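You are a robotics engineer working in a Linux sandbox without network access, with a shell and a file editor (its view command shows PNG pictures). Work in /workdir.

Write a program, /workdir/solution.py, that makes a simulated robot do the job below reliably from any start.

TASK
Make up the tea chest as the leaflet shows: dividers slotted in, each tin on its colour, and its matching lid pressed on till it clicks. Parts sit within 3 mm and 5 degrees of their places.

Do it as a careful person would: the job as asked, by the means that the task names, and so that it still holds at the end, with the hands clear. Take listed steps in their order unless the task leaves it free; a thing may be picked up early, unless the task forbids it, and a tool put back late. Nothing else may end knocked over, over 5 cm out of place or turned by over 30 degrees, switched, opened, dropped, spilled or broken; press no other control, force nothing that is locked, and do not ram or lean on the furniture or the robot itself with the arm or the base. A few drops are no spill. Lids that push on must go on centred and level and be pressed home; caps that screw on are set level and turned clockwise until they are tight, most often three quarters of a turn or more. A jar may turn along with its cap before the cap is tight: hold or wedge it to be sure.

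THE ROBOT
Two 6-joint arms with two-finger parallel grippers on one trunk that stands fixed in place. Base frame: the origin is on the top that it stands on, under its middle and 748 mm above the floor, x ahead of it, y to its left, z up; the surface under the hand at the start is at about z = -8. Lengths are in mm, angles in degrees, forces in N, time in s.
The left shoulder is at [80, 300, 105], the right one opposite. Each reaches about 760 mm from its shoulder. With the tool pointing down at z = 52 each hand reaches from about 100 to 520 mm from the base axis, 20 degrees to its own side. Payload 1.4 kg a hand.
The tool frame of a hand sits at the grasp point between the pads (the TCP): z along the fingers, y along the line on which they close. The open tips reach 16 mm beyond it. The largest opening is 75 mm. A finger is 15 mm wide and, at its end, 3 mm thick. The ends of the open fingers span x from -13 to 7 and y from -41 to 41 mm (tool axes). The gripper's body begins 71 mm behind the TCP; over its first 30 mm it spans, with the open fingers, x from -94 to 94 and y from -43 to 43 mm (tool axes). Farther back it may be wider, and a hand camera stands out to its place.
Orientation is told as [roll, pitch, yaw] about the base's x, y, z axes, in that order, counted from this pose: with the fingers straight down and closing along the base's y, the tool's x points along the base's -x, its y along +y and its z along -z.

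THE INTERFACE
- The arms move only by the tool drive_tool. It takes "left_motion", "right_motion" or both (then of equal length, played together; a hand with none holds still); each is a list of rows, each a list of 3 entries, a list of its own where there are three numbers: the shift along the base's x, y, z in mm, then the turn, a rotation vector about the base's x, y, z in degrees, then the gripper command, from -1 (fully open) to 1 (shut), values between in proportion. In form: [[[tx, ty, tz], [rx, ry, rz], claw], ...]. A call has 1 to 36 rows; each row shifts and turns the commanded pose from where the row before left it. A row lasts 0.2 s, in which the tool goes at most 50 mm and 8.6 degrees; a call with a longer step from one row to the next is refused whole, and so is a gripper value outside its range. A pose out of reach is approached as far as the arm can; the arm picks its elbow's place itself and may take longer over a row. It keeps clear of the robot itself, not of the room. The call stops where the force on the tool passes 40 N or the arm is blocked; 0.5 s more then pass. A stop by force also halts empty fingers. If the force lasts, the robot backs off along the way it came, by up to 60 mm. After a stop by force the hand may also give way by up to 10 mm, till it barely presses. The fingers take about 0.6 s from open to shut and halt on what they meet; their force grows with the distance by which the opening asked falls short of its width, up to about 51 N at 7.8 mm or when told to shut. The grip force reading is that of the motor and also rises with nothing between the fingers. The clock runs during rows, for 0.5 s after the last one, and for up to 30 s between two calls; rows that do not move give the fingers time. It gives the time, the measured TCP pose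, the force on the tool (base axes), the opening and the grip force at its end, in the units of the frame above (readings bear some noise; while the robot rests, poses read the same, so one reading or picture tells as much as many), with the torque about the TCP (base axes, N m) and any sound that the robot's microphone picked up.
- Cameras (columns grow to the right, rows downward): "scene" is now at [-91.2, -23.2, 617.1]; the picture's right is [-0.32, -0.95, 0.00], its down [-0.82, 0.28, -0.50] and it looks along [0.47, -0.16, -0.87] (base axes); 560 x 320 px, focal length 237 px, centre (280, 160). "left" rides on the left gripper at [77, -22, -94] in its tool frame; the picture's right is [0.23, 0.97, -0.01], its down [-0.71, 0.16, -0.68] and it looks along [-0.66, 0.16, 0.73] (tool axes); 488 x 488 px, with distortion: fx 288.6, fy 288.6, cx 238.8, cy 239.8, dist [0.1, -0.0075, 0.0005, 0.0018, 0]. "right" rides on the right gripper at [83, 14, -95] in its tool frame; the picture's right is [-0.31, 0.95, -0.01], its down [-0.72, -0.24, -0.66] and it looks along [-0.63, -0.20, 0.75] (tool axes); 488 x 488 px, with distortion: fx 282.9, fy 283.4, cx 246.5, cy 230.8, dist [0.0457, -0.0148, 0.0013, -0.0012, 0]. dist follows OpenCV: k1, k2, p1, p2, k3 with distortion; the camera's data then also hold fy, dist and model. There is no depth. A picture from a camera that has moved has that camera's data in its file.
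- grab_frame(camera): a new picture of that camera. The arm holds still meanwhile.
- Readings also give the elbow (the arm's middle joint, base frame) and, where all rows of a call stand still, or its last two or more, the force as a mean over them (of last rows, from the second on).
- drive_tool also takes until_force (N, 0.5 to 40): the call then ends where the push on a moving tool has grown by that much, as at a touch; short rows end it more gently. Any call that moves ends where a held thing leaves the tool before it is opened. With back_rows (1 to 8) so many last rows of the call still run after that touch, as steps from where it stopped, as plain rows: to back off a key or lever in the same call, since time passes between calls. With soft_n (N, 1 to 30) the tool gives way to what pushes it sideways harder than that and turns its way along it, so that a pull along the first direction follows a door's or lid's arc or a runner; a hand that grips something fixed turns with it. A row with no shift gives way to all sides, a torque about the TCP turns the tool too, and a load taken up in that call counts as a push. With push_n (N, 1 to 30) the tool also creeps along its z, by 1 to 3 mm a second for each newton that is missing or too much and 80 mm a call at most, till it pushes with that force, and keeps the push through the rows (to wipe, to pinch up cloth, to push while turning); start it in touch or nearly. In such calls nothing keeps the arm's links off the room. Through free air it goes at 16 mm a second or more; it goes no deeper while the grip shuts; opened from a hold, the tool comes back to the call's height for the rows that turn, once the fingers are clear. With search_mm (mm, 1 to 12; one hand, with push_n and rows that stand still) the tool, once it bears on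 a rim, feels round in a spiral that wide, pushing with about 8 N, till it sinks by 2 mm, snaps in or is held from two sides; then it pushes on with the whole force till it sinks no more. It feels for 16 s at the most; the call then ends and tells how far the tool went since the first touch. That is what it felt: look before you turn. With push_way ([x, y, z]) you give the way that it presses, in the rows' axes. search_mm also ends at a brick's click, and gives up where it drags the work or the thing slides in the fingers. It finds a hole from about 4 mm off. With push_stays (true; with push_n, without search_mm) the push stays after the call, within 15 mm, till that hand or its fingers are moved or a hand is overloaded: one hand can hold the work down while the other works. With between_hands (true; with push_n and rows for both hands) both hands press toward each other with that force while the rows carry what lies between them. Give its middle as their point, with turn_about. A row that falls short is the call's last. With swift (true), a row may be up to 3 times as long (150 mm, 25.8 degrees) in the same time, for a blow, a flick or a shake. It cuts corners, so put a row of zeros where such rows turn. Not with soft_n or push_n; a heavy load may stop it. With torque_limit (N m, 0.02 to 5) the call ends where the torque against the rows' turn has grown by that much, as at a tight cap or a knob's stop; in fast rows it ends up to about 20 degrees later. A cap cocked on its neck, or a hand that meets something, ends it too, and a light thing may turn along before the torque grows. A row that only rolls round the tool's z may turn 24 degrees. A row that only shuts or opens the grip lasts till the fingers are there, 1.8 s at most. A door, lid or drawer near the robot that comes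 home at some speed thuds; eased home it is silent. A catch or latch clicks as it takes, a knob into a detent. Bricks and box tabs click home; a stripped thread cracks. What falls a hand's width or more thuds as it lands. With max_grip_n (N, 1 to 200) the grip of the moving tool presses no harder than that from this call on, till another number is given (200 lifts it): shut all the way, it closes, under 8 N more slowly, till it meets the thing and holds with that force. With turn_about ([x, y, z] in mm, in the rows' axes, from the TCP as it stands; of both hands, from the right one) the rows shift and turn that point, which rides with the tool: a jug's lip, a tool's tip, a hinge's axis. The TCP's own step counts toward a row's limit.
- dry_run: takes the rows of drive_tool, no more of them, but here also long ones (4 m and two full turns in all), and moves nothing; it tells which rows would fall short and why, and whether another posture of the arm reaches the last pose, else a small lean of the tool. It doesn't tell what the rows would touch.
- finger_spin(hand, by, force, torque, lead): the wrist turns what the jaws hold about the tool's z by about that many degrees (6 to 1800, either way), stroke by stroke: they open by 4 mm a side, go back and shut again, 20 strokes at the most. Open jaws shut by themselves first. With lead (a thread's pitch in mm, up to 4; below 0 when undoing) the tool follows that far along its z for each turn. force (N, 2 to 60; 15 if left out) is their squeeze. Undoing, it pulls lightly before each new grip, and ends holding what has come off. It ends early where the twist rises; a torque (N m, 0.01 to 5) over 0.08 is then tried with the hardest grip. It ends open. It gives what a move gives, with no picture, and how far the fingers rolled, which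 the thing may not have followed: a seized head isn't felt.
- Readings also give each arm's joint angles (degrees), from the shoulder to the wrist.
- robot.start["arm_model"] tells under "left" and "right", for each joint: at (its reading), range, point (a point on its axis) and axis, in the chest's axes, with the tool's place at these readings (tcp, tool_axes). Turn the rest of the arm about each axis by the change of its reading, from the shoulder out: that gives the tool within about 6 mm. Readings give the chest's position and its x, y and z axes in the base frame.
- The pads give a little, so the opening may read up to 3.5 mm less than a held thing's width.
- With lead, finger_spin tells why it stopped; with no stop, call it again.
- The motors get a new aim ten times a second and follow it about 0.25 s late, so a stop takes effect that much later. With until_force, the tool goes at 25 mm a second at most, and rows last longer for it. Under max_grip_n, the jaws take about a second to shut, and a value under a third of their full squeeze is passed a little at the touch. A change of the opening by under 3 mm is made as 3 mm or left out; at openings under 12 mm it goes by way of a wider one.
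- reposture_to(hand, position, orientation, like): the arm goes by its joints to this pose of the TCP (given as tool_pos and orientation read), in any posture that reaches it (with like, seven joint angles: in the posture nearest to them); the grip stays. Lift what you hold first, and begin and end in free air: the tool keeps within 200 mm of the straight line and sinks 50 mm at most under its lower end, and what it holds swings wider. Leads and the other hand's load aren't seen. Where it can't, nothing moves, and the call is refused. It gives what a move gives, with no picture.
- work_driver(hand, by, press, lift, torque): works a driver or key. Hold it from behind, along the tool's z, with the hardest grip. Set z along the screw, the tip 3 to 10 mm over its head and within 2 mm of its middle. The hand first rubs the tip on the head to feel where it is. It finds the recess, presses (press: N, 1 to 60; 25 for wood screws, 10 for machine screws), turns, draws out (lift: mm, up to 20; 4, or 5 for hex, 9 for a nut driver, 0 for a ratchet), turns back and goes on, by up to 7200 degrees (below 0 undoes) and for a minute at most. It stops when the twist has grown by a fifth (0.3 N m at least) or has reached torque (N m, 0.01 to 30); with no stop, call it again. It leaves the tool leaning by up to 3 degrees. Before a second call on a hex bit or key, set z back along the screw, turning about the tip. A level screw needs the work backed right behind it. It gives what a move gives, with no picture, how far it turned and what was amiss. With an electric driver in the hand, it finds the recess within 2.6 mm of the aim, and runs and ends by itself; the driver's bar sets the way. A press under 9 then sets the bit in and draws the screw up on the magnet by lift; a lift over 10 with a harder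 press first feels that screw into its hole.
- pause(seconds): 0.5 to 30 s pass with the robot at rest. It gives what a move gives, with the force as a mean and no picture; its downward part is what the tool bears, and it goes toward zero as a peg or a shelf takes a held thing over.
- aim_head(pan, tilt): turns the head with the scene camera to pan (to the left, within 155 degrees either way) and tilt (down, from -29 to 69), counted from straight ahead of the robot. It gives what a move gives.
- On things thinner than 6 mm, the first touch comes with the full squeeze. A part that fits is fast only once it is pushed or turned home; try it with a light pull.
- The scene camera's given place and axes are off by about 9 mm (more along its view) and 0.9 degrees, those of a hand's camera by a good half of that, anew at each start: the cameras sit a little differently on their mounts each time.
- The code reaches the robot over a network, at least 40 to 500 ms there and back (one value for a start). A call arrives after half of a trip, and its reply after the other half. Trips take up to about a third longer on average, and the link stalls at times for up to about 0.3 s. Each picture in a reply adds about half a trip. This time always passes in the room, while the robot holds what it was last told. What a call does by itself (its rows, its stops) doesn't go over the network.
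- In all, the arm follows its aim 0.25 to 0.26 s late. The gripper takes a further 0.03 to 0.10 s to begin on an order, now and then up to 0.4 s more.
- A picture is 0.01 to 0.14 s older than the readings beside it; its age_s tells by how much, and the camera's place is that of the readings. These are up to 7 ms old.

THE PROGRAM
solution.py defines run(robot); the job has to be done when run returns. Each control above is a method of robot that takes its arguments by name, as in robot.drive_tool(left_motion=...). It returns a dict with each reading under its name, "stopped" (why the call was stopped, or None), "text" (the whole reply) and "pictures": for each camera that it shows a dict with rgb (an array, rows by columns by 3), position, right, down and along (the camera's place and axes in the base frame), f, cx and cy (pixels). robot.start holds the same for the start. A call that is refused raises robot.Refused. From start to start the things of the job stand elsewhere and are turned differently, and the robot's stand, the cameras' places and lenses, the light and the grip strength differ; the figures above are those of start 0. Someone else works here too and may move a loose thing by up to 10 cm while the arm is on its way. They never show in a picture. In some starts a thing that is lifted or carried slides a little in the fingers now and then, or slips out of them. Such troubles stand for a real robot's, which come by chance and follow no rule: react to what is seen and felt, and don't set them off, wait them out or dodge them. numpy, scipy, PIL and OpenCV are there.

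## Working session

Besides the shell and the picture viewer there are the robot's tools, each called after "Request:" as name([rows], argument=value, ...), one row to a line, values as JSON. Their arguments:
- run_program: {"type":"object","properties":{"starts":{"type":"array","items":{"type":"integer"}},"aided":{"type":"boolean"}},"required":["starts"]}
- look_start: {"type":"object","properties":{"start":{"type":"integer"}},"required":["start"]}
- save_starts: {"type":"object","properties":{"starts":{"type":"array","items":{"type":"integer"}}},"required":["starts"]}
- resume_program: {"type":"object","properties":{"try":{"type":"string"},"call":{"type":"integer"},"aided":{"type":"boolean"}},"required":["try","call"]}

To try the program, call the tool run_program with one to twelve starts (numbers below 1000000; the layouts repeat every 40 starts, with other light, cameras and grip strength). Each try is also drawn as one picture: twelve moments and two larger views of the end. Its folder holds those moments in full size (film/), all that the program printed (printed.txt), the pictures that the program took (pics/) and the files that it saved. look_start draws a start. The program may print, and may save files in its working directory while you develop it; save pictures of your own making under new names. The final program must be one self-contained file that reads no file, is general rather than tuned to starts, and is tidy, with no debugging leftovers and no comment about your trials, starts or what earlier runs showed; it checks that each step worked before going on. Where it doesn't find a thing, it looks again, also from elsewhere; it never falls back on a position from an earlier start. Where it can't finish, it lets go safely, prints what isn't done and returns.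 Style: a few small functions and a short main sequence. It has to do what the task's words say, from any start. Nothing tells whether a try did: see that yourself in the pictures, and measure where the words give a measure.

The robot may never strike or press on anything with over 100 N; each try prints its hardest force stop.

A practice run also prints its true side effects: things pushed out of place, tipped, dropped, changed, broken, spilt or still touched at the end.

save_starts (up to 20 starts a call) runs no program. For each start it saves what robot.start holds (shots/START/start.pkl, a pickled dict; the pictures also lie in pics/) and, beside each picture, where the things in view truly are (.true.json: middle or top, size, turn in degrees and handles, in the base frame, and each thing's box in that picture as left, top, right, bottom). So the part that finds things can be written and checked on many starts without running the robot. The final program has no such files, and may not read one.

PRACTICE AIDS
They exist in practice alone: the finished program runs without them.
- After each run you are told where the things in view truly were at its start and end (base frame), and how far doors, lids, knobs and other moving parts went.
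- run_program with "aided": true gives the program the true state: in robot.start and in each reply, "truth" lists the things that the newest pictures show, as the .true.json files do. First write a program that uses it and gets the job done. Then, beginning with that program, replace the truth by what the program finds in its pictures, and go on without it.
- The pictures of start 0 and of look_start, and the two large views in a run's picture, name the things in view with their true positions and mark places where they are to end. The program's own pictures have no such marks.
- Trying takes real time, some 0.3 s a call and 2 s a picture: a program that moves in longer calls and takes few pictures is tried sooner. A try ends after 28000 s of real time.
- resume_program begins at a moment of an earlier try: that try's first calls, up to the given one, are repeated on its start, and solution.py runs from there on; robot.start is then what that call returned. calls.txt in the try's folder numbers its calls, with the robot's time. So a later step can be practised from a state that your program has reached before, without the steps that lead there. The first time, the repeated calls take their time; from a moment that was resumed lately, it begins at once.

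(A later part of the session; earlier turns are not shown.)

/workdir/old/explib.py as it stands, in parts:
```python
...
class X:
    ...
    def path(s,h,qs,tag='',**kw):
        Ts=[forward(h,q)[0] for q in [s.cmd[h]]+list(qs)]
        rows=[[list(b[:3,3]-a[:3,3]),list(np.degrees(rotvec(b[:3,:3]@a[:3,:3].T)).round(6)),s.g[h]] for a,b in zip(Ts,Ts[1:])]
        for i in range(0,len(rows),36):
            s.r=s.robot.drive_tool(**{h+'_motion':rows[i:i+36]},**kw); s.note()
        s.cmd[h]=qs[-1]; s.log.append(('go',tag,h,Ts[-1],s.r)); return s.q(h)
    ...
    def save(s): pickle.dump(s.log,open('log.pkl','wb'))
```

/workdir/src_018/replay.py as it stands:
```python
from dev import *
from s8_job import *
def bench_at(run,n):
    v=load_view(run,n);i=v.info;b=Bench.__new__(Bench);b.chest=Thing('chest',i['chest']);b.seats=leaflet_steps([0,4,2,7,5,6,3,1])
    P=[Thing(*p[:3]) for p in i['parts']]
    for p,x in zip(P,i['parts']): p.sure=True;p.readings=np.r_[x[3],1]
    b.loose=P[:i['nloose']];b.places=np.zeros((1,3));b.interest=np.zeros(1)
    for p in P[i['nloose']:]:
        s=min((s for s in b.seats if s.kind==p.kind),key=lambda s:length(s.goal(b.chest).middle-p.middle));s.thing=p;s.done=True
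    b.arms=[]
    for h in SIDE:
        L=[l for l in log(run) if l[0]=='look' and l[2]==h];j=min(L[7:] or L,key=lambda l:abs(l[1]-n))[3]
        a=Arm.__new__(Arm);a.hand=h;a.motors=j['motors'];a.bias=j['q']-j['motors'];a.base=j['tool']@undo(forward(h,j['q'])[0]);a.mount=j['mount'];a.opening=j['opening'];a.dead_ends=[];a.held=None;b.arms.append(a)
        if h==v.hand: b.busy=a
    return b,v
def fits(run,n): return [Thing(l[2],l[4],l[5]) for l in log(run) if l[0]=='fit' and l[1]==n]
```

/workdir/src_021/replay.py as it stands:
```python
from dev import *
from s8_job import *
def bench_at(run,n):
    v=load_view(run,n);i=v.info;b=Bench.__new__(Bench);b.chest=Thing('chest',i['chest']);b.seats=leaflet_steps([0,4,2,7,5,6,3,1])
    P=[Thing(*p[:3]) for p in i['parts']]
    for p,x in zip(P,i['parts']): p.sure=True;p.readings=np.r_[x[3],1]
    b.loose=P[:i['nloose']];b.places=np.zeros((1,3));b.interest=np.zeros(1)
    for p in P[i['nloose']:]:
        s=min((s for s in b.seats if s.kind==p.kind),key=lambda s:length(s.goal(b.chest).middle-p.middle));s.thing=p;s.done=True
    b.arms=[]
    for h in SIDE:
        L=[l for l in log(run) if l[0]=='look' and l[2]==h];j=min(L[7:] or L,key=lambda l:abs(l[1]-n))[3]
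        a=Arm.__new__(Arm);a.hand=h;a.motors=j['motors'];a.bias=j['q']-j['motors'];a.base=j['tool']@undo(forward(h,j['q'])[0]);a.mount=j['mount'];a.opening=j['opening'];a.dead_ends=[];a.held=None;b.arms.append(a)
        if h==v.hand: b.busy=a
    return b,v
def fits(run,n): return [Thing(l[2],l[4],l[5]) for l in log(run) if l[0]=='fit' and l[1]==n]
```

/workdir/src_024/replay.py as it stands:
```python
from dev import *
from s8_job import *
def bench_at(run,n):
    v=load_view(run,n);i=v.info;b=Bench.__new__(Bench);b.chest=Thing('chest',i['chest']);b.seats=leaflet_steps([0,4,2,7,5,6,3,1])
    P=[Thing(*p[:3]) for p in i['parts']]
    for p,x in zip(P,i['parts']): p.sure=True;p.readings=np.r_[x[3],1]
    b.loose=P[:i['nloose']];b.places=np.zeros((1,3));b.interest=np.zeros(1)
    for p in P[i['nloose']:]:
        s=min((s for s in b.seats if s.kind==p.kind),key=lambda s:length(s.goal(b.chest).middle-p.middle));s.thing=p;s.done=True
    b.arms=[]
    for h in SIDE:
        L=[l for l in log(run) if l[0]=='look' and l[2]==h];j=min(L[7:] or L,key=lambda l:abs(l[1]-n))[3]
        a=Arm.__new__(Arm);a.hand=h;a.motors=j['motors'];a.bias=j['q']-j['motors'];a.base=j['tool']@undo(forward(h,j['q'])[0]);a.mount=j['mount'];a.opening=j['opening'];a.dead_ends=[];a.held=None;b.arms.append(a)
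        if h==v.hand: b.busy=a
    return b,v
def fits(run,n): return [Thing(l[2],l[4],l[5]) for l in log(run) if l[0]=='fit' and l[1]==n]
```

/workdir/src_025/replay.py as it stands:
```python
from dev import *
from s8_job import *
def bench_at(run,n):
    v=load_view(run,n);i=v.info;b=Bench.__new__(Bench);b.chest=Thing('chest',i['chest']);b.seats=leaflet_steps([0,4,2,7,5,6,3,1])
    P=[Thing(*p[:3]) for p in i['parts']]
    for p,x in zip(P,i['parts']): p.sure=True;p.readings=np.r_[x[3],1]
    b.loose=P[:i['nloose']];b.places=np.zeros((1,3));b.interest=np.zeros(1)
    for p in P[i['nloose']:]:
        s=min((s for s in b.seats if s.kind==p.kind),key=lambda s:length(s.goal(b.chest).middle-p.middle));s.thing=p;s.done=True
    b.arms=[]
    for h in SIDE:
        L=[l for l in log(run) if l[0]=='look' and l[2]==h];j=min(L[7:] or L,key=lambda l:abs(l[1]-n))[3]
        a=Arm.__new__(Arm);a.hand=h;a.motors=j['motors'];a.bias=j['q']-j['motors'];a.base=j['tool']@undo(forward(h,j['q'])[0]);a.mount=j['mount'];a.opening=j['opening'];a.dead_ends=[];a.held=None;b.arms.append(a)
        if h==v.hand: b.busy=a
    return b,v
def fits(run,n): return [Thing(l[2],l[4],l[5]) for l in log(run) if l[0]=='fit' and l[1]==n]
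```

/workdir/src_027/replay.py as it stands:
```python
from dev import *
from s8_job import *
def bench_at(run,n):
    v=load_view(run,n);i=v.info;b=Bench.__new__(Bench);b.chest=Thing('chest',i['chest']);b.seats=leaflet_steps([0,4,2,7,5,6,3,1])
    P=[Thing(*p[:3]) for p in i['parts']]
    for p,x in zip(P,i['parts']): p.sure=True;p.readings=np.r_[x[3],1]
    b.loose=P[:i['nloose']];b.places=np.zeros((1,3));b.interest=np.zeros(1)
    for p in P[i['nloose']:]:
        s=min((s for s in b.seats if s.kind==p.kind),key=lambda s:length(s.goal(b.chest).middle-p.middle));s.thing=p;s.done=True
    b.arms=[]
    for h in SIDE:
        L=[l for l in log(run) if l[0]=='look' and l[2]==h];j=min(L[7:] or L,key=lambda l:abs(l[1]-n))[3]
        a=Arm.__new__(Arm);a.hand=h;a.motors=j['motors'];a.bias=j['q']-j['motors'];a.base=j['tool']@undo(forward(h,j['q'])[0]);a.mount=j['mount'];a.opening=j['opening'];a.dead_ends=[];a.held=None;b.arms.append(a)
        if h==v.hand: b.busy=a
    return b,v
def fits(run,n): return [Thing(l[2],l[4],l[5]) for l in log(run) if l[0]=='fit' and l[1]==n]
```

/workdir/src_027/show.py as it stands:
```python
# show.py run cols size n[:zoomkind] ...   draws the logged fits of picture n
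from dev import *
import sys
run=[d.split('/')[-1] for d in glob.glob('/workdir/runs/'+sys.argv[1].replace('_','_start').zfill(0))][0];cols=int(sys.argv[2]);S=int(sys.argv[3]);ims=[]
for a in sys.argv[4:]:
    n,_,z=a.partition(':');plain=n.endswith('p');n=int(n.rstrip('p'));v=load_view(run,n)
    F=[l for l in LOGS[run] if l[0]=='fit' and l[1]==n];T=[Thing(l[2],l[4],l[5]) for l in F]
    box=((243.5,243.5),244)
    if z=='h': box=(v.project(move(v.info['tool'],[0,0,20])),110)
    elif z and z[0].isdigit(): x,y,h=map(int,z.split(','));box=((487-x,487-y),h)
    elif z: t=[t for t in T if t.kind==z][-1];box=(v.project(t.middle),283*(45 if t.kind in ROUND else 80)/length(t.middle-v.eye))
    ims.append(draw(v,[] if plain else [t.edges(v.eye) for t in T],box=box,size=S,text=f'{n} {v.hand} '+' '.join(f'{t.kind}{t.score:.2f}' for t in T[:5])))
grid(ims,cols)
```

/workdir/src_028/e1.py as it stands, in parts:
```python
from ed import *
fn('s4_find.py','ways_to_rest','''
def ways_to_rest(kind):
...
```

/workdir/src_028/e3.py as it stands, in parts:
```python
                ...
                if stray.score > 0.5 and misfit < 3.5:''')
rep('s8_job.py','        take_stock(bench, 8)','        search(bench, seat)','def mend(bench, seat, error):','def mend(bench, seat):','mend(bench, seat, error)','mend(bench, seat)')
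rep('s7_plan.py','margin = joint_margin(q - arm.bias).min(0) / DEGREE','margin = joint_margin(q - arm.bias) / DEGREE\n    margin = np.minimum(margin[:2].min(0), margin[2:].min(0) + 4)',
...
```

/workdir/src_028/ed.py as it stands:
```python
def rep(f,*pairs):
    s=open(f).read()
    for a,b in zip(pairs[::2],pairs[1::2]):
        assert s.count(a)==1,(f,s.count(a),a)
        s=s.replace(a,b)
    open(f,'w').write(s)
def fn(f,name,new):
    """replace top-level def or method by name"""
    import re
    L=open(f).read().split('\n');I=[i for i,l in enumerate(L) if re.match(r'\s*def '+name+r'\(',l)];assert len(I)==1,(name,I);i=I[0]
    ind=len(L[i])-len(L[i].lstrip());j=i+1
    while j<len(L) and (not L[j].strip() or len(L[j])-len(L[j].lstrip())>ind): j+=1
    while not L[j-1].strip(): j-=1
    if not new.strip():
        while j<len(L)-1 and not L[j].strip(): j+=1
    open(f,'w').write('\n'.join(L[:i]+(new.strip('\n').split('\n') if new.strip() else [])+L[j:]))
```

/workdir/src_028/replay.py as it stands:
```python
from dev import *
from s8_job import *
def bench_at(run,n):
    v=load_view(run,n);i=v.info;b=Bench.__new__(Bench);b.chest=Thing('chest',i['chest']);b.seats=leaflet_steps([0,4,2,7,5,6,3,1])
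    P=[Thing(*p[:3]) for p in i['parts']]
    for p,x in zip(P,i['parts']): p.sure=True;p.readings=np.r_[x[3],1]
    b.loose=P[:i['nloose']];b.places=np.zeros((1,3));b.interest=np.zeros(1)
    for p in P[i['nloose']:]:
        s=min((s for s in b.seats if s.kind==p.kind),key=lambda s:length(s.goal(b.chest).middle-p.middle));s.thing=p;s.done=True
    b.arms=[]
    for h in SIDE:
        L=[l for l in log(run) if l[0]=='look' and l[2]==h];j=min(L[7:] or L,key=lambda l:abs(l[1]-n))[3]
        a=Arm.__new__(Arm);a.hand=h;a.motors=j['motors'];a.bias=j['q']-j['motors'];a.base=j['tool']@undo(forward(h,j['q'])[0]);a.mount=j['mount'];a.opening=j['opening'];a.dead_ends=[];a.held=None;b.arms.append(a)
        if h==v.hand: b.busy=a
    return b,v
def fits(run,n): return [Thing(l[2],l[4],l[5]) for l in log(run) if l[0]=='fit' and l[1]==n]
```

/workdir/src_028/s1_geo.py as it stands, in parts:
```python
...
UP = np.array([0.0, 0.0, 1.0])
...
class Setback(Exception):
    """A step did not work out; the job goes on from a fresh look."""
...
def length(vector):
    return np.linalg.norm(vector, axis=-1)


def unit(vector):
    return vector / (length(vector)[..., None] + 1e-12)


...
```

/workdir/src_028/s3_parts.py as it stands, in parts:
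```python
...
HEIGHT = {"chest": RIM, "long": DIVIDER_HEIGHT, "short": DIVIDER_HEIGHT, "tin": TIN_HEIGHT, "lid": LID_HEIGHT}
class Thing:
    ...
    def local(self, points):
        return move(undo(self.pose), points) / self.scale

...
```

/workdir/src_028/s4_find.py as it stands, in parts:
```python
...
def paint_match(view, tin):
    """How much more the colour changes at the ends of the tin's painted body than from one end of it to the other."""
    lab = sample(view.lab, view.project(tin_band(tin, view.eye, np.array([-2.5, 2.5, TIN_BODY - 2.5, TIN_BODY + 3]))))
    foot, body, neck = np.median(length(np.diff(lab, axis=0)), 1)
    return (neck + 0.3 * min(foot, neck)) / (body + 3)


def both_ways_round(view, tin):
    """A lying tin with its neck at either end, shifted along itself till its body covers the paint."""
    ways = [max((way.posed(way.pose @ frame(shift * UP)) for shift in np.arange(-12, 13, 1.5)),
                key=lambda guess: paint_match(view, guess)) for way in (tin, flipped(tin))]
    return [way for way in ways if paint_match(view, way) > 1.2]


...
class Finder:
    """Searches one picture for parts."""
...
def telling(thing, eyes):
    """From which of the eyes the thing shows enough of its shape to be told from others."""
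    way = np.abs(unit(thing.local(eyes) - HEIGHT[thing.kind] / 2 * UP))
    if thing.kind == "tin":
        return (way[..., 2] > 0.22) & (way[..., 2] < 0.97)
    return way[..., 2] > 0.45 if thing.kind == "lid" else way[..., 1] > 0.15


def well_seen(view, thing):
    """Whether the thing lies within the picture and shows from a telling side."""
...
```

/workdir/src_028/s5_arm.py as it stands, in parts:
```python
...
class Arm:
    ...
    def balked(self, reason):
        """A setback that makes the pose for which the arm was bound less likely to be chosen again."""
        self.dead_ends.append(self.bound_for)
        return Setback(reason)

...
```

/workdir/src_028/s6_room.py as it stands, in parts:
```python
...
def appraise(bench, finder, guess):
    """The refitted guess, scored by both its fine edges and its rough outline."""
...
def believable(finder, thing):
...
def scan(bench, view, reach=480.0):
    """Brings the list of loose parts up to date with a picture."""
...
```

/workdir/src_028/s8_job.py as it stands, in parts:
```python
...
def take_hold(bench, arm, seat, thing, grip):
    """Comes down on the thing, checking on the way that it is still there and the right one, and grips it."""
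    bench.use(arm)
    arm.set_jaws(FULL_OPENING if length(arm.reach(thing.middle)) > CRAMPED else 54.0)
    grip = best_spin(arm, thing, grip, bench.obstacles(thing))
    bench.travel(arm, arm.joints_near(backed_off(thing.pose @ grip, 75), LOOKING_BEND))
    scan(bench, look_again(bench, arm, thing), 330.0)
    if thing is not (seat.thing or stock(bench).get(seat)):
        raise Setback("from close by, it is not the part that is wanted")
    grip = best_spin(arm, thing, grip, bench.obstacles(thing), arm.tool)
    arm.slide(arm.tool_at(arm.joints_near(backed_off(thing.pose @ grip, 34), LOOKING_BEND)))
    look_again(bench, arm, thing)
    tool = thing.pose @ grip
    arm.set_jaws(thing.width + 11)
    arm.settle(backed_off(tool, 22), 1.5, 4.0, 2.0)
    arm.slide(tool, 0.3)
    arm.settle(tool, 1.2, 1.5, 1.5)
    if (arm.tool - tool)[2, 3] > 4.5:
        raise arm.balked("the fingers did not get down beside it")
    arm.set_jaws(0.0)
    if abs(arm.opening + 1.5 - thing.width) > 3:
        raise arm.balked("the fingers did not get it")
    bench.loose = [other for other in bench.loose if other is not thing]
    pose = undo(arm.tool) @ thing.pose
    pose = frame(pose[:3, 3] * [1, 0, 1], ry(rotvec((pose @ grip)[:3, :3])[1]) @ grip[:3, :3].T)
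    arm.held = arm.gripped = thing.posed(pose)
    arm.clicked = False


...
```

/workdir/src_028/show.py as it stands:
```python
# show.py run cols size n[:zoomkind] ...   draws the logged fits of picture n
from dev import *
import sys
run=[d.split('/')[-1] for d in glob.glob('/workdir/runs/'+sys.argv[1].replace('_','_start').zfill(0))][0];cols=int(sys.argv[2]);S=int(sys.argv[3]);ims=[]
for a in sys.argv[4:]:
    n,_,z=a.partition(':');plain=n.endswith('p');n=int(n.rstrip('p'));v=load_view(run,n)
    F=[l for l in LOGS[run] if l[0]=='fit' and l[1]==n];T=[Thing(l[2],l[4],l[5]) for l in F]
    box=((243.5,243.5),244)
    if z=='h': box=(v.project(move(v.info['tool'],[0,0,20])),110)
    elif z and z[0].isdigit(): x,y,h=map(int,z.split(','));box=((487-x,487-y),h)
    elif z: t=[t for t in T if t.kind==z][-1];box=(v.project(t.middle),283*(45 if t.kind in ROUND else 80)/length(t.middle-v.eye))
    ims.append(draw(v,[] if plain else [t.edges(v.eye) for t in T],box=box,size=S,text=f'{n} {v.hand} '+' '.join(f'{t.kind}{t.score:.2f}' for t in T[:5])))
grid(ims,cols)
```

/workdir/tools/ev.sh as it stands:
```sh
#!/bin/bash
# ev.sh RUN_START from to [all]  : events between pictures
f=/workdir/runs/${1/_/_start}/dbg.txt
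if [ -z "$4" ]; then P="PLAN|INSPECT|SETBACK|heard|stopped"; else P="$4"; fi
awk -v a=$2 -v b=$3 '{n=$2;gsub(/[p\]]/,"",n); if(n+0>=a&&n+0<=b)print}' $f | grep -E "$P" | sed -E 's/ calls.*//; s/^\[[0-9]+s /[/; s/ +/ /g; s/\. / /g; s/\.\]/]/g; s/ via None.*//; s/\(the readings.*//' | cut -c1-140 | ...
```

View /workdir/pics/m.png

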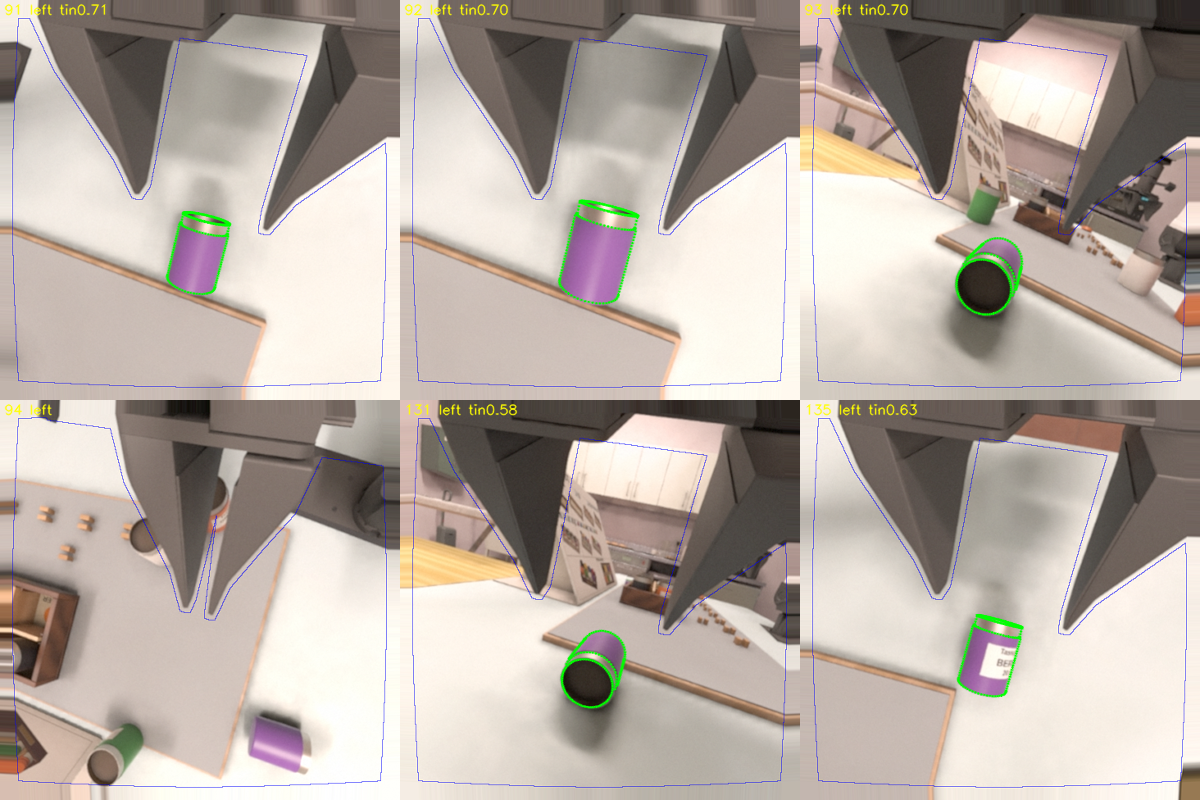

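```bash
cd /workdir/src; export OMP_NUM_THREADS=1; cat > /tmp/t.py <<'E'
import sys;sys.path.insert(0,'/workdir/src')
from replay import *
for n in (91,93,95,97,131):
    b,v=bench_at('028_start100',n);v.rgb=np.float32(v.rgb)
    t=fits('028_start100',n)[0];t.sure=True
    F=Finder(v)
    print(n,'way',np.abs(unit(t.local(v.eye)-HEIGHT['tin']/2*UP))[2].round(2),'well',well_seen(v,t),'pm',paint_match(v,t).round(2),[(t.local(w.middle)[2].round(),(w.pose[:3,2]@t.pose[:3,2]).round(),paint_match(v,w).round(2)) for w in both_ways_round(v,t)])
    a=appraise(b,F,t);print('   ',a.score,believable(F,a),paint_match(v,a),(a.middle-t.middle).round(1))
E
python /tmp/t.py; awk '{n=$2;gsub(/[p\]]/,"",n); if(n+0>=91&&n+0<=92)print}' ../runs/028_start100/dbg.txt | cut -c1-150; awk '{n=$2;gsub(/[p\]]/,"",n); if(n+0>=131&&n+0<=132)print}' ../runs/028_start100/dbg.txt | cut -c1-150
```

```text
91 way 0.29 well True pm 10.73 [(np.float64(28.0), np.float64(1.0), np.float32(10.73)), (np.float64(18.0), np.float64(-1.0), np.float32(10.91))]
    0.7425773065909823 True 10.421368 [-0.  -0.1 -0.3]
93 way 0.92 well True pm 0.99 []
    0.0 False 0.9863074 [0. 0. 0.]
95 way 0.93 well True pm 0.96 []
    0.0 False 0.9588144 [0. 0. 0.]
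97 way 0.93 well True pm 0.93 []
    0.0 False 0.93328124 [0. 0. 0.]
131 way 0.87 well True pm 1.62 [(np.float64(30.0), np.float64(1.0), np.float32(1.66)), (np.float64(20.0), np.float64(-1.0), np.float32(1.65))]
    0.8255436097560059 True 1.7474626 [-0.3  1.   0.5]
[812s p91]    fit tin 0.71 [-2.2 -0.3 -0.5  0.1  0.   0.6]
[812s p91] scan left 12 12 + [] - []
[817s p92]    fit tin 0.70 [ 0.1 -0.5  0.6  0.1  0.  -0.1]
[818s p92]   set_jaws 54.7 [-0.   0.2  0.1 -0.   0.   0. ] open 54.1
[820s p92]   settle 1 [ 0.1 -0.7  0.7  0.   0.1  0.2]
[831s p92]   settle 7 [ 0.4  0.1 -5.3  0.9 -0.4 -0.4]
[831s p92] SETBACK the fingers did not get down beside it
[832s p92]   set_jaws 63.9 [-0.  -0.   0.2 -0.   0.   0. ] open 62.7
[835s p92] PLAN purple tin purple tin [360. 308.  20.] ln90 s0.75 left tilt -45 x 0 via purple tin [106. -71.  30.] ln0 s0.75 1.6s
[838s p92]   set_jaws 75.0 [ 0.  -0.1  0.1 -0.  -0.  -0. ] open 73.9
[1214s p131]    fit tin 0.58 [ 0.7 -6.   2.   1.4  0.3  0.5]
[1214s p131] scan left 9 9 + [] - []
[1218s p132]    fit tin 0.77 [ 0.3 -0.   0.1  0.1  0.  -0.1]
[1220s p132]   set_jaws 54.7 [-0.1  0.1 -0.1  0.   0.   0. ] open 53.8
[1224s p132]   settle 4 [-0.7 -0.9 -1.  -0.3  0.5  0.4]
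[1228s p132]   settle 1 [ 0.1 -0.6  1.2  0.5 -0.3  0.1]
[1229s p132]   set_jaws 0.0 [-0.1  0.1 -0.1  0.   0.   0. ] open 41.3
[1232s p132] call 705 drive_tool ['stopped in row 7 (left hand): the held thing left the tool; the commanded pose is now the measured one']
[1233s p132] SETBACK stopped in row 7 (left hand): the held thing left the tool; the commanded pose is now the measured one
[1235s p132]   set_jaws 10.0 [-0.  -0.1 -0.  -0.   0.  -0. ] open 9.9
[1238s p132]   set_jaws 12.0 [ 0.  -0.1  0.  -0.1 -0.   0. ] open 13.0
[1240s p132]   set_jaws 12.0 [-0.2  0.2  0.  -0.  -0.1 -0.1] open 12.0
```

```bash
cd /workdir/src; export OMP_NUM_THREADS=1; cat sends.py; python sends.py 028_start100 92 2>&1 | cut -c1-200 | head -20; ../tools/ev.sh 028_95 170 180; ../tools/ev.sh 028_96 172 180; ../tools/ev.sh 028_100 213 222
```

```text
from replay import *
import sys
r=sys.argv[1].replace('_','_start');n=0
for l in log(r):
    if l[0]=='look':
        n=l[1]
        if int(sys.argv[2])<=n<=int(sys.argv[3]): print('LOOK',n,l[3]['tool'][:3,3].round(),l[3]['tool'][:3,2],(l[3]['motors']/DEGREE).round(1))
    if l[0]=='send' and int(sys.argv[2])<=n<int(sys.argv[3]): print(' ',l[1][0],len(l[3]),(l[4]/DEGREE).round(1),((l[3][-1]-l[4])/DEGREE).round(1),l[5],l[6])
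Traceback (most recent call last):
  File "/workdir/src/sends.py", line 4, in <module>
    for l in log(r):
             ~~~^^^
  File "/workdir/src/dev.py", line 36, in log
    if not LOGS.get(run): LOGS[run]=pickle.load(open(f'/workdir/runs/{run}/log.pkl','rb'))
                                                ~~~~^^^^^^^^^^^^^^^^^^^^^^^^^^^^^^^^^^^^^
FileNotFoundError: [Errno 2] No such file or directory: '/workdir/runs/028_startstart100/log.pkl'
[p170] call 843 drive_tool ['heard: snap']
[p172] INSPECT red lid [-0.08 -0.27 -0 ] ln0.0 s0.71 clicked
[p172] PLAN blue lid blue lid [ 174 -406 9] ln14 s0.85 right tilt 17 x 0
[p174] SETBACK the fingers did not get it
[p174] PLAN blue lid blue lid [ 174 -406 9] ln13 s0.83 right tilt 17 x 0
[p175] SETBACK it is no longer where it was
[p176] PLAN blue lid blue lid [ 183 -480 3] ln0 s0.85 right tilt 17 x 0
[p173] call 797 drive_tool ['heard: snap']
[p175] INSPECT white lid [ 0.21 0.41 -0 ] ln0.0 s0.94 clicked
[p175] PLAN green lid green lid [ 150 -132 6] ln11 s0.76 m1.1 left tilt 12 x 0
[p176] SETBACK there is no room for the hand
[p176] PLAN green lid green lid [ 150 -134 15] ln22 s0.82 left tilt -7 x 0
[p214] call 1120 drive_tool ['heard: snap']
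[p216] INSPECT green lid [ 0.57 -0.52 -0 ] ln0.0 s0.86 clicked
[p216] PLAN orange lid orange lid [ 302 -539 10] ln12 s0.81 right tilt 12 x 0
[p217] SETBACK there is no room for the hand
[p217] PLAN orange lid orange lid [ 303 -538 16] ln24 s0.84 m1.2 right tilt 17 x 0
```

```bash
cd /workdir/src; export OMP_NUM_THREADS=1; python sends.py 028_100 92 93 2>&1 | cut -c1-200 | head -14; grep -n "JOINT_LOW\|JOINT_HIGH" s1_geo.py | head -3; python show.py 028_96 3 400 176 177 178; cp ../pics/m.png ../pics/m1.png; python show.py 028_95 3 400 173 174 175; python -c "
from PIL import Image
a,b=Image.open('../pics/m1.png'),Image.open('../pics/m.png');c=Image.new('RGB',(1200,800));c.paste(a,(0,0));c.paste(b,(0,400));c.save('../pics/m.png')"
```

```text
LOOK 92 [348. 350.  56.] [ 0.16 -0.68 -0.71] [ 38.9  24.   99.1  78.1  38.  -55.8]
  l 2 [ 39.   24.   99.   78.2  38.  -55.8] [-0.5 -0.7 -0.4 -0.2  0.3 -0.6] 54.1 [-1.5, -0.6, -2.1]
  l 6 [ 37.7  24.8 100.4  75.2  38.7 -57. ] [-0.3 -0.8 -0.1 -0.2  0.1 -0.5] 54.1 [1.0, 2.0, 0.2]
  l 7 [ 36.3  25.7 103.2  70.5  39.3 -59.2] [-0.4 -0.  -0.1 -1.4  0.  -0.2] 53.9 [-1.1, 0.6, 1.8]
  l 5 [ 36.4  25.7 103.2  70.5  39.3 -59.2] [-0.5  0.  -0.  -1.4  0.  -0.2] 53.9 [0.5, 0.2, 2.7]
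  l 5 [ 36.3  25.7 103.2  70.5  39.3 -59.1] [-0.5  0.2  0.  -1.6  0.  -0.3] 53.8 [-1.0, 0.1, 2.9]
  l 5 [ 36.2  25.7 103.2  70.4  39.3 -59.2] [-0.4  0.3  0.1 -1.6  0.  -0.2] 54.1 [-1.2, 0.9, 3.0]
  l 2 [ 36.3  25.7 103.2  70.4  39.3 -59.3] [-0.4  0.7 -0.1 -1.5  0.  -0.1] 53.9 [-1.3, -0.9, 4.4]
  l 2 [ 36.3  25.8 103.1  70.4  39.4 -59.2] [-0.4  0.7  0.1 -1.5 -0.  -0.3] 53.8 [-3.1, -0.7, 6.2]
  l 2 [ 36.3  25.9 103.1  70.5  39.5 -59.2] [-0.4  0.8 -0.  -1.5 -0.1 -0.2] 53.8 [-1.4, 0.3, 4.3]
  l 2 [ 36.4  26.1 102.9  71.   39.8 -59.1] [-0.4  0.6  0.2 -1.9 -0.3 -0.3] 53.9 [-5.3, -3.7, 3.7]
  l 2 [ 36.4  26.1 102.8  71.1  39.8 -59.1] [-0.4  0.6  0.2 -2.  -0.3 -0.3] 62.7 [-4.5, -3.1, 3.7]
  l 11 [ 39.7  22.4  95.3  83.9  38.4 -55. ] [-0.3  0.3  0.3 -0.5  0.  -0.3] 62.9 [-2.3, -2.3, 0.3]
  l 2 [ 39.7  22.4  95.3  83.9  38.4 -55. ] [-0.3  0.3  0.3 -0.5  0.  -0.3] 73.9 [-0.4, -0.4, 0.2]
138:JOINT_LOW = np.array([-148, -88, 6, -74.2, -88, -118]) * DEGREE
139:JOINT_HIGH = np.array([148, 118, 161.2, 101.7, 88, 118]) * DEGREE
```

View /workdir/pics/m.png

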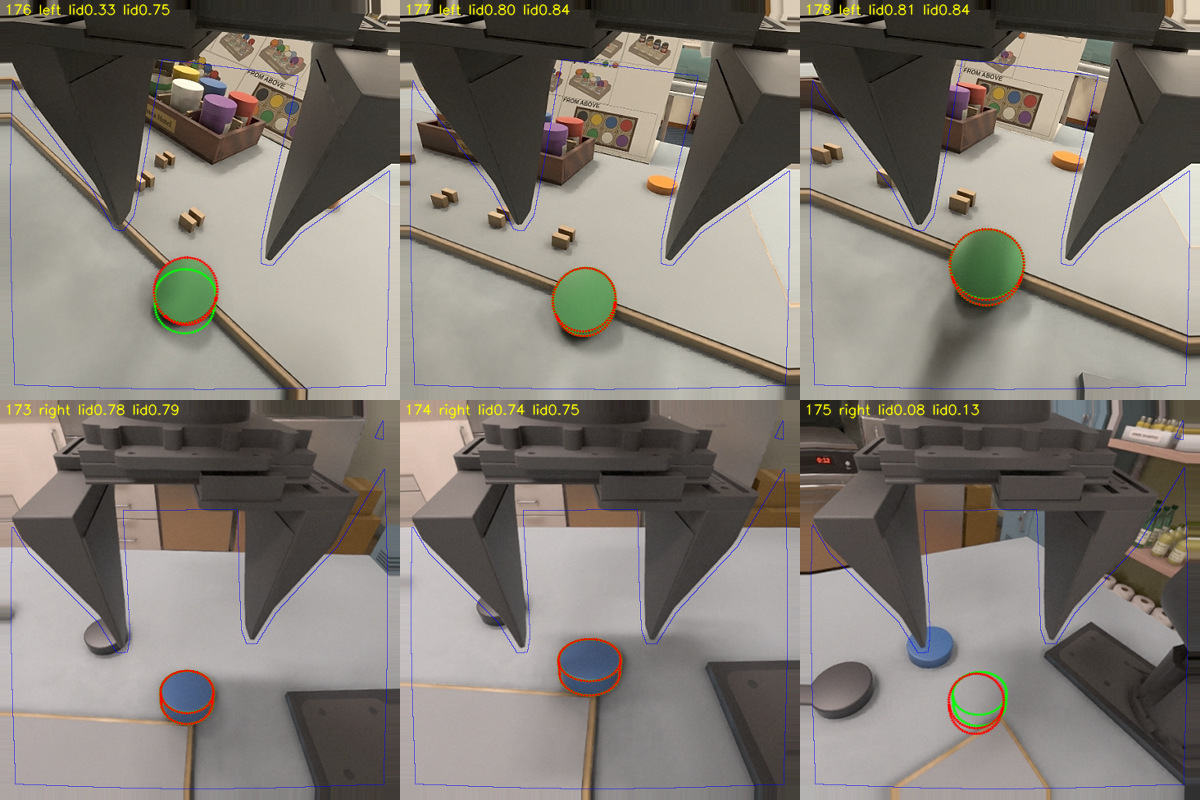

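```bash
cd /workdir/src; export OMP_NUM_THREADS=1; cat > /tmp/e.py <<'E'
import sys;sys.path.insert(0,'/workdir/src')
from ed import *
rep('s4_find.py','(way[..., 2] < 0.97)','(way[..., 2] < (0.87 if thing.on_side else 0.97))')
rep('s8_job.py','raise Setback("from close by','raise arm.balked("from close by')
E
python /tmp/e.py; cat > /tmp/t.py <<'E'
import sys;sys.path.insert(0,'/workdir/src')
from replay import *
for n in (91,93,95,97,131):
    b,v=bench_at('028_start100',n);v.rgb=np.float32(v.rgb)
    t=fits('028_start100',n)[0];o=min(b.loose,key=lambda x:length(x.middle-t.middle));o.pose=t.pose
    scan(b,v,330.);print(n,o in b.loose,len(b.loose))
E
python /tmp/t.py; ../build.sh s[1-9]_*.py dbg.py; cat s1_geo.py | sed -n 1,60p
```

```text
91 True 12
93 True 12
95 True 12
97 True 12
131 True 9
2071 ../solution.py
"""Makes up the tea chest: slots the dividers in, sets each tin on its colour and presses its lid on.

The head camera finds the chest. The hand cameras fit edge models of the chest and of the parts to their pictures, which
calibrates the arms, finds the parts and guides every grip and every insertion. Lengths are in mm, angles in radians."""
import copy
import itertools

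import cv2
import numpy as np
from scipy.optimize import least_squares, linear_sum_assignment
from scipy.spatial.transform import Rotation

DEGREE = np.pi / 180
UP = np.array([0.0, 0.0, 1.0])
DOWN = np.diag([-1.0, 1.0, -1.0])
RANDOM = np.random.default_rng(0)


class Setback(Exception):
    """A step did not work out; the job goes on from a fresh look."""


TROUBLES = (Setback, ValueError, IndexError)  # The last two come of a picture that leaves nothing to fit.


# ---------------------------------------------------------------- geometry

def turn(vector):
    return Rotation.from_rotvec(np.reshape(vector, (-1, 3))).as_matrix().reshape(np.shape(vector) + (3,))


def rotvec(axes):
    return Rotation.from_matrix(axes).as_rotvec()


def rx(angle):
    return turn(np.multiply.outer(angle, [1.0, 0.0, 0.0]))


def ry(angle):
    return turn(np.multiply.outer(angle, [0.0, 1.0, 0.0]))


def rz(angle):
    return turn(np.multiply.outer(angle, UP))


def frame(position=(0, 0, 0), axes=np.eye(3)):
    """A 4 x 4 pose, or a stack of them."""
    pose = np.zeros(np.broadcast_shapes(np.shape(position)[:-1], np.shape(axes)[:-2]) + (4, 4))
    pose[..., :3, :3], pose[..., :3, 3], pose[..., 3, 3] = axes, position, 1.0
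    return pose


def move(pose, points):
    return np.asarray(points, float) @ pose[:3, :3].T + pose[:3, 3]


def undo(pose):
    return np.linalg.inv(pose)
```

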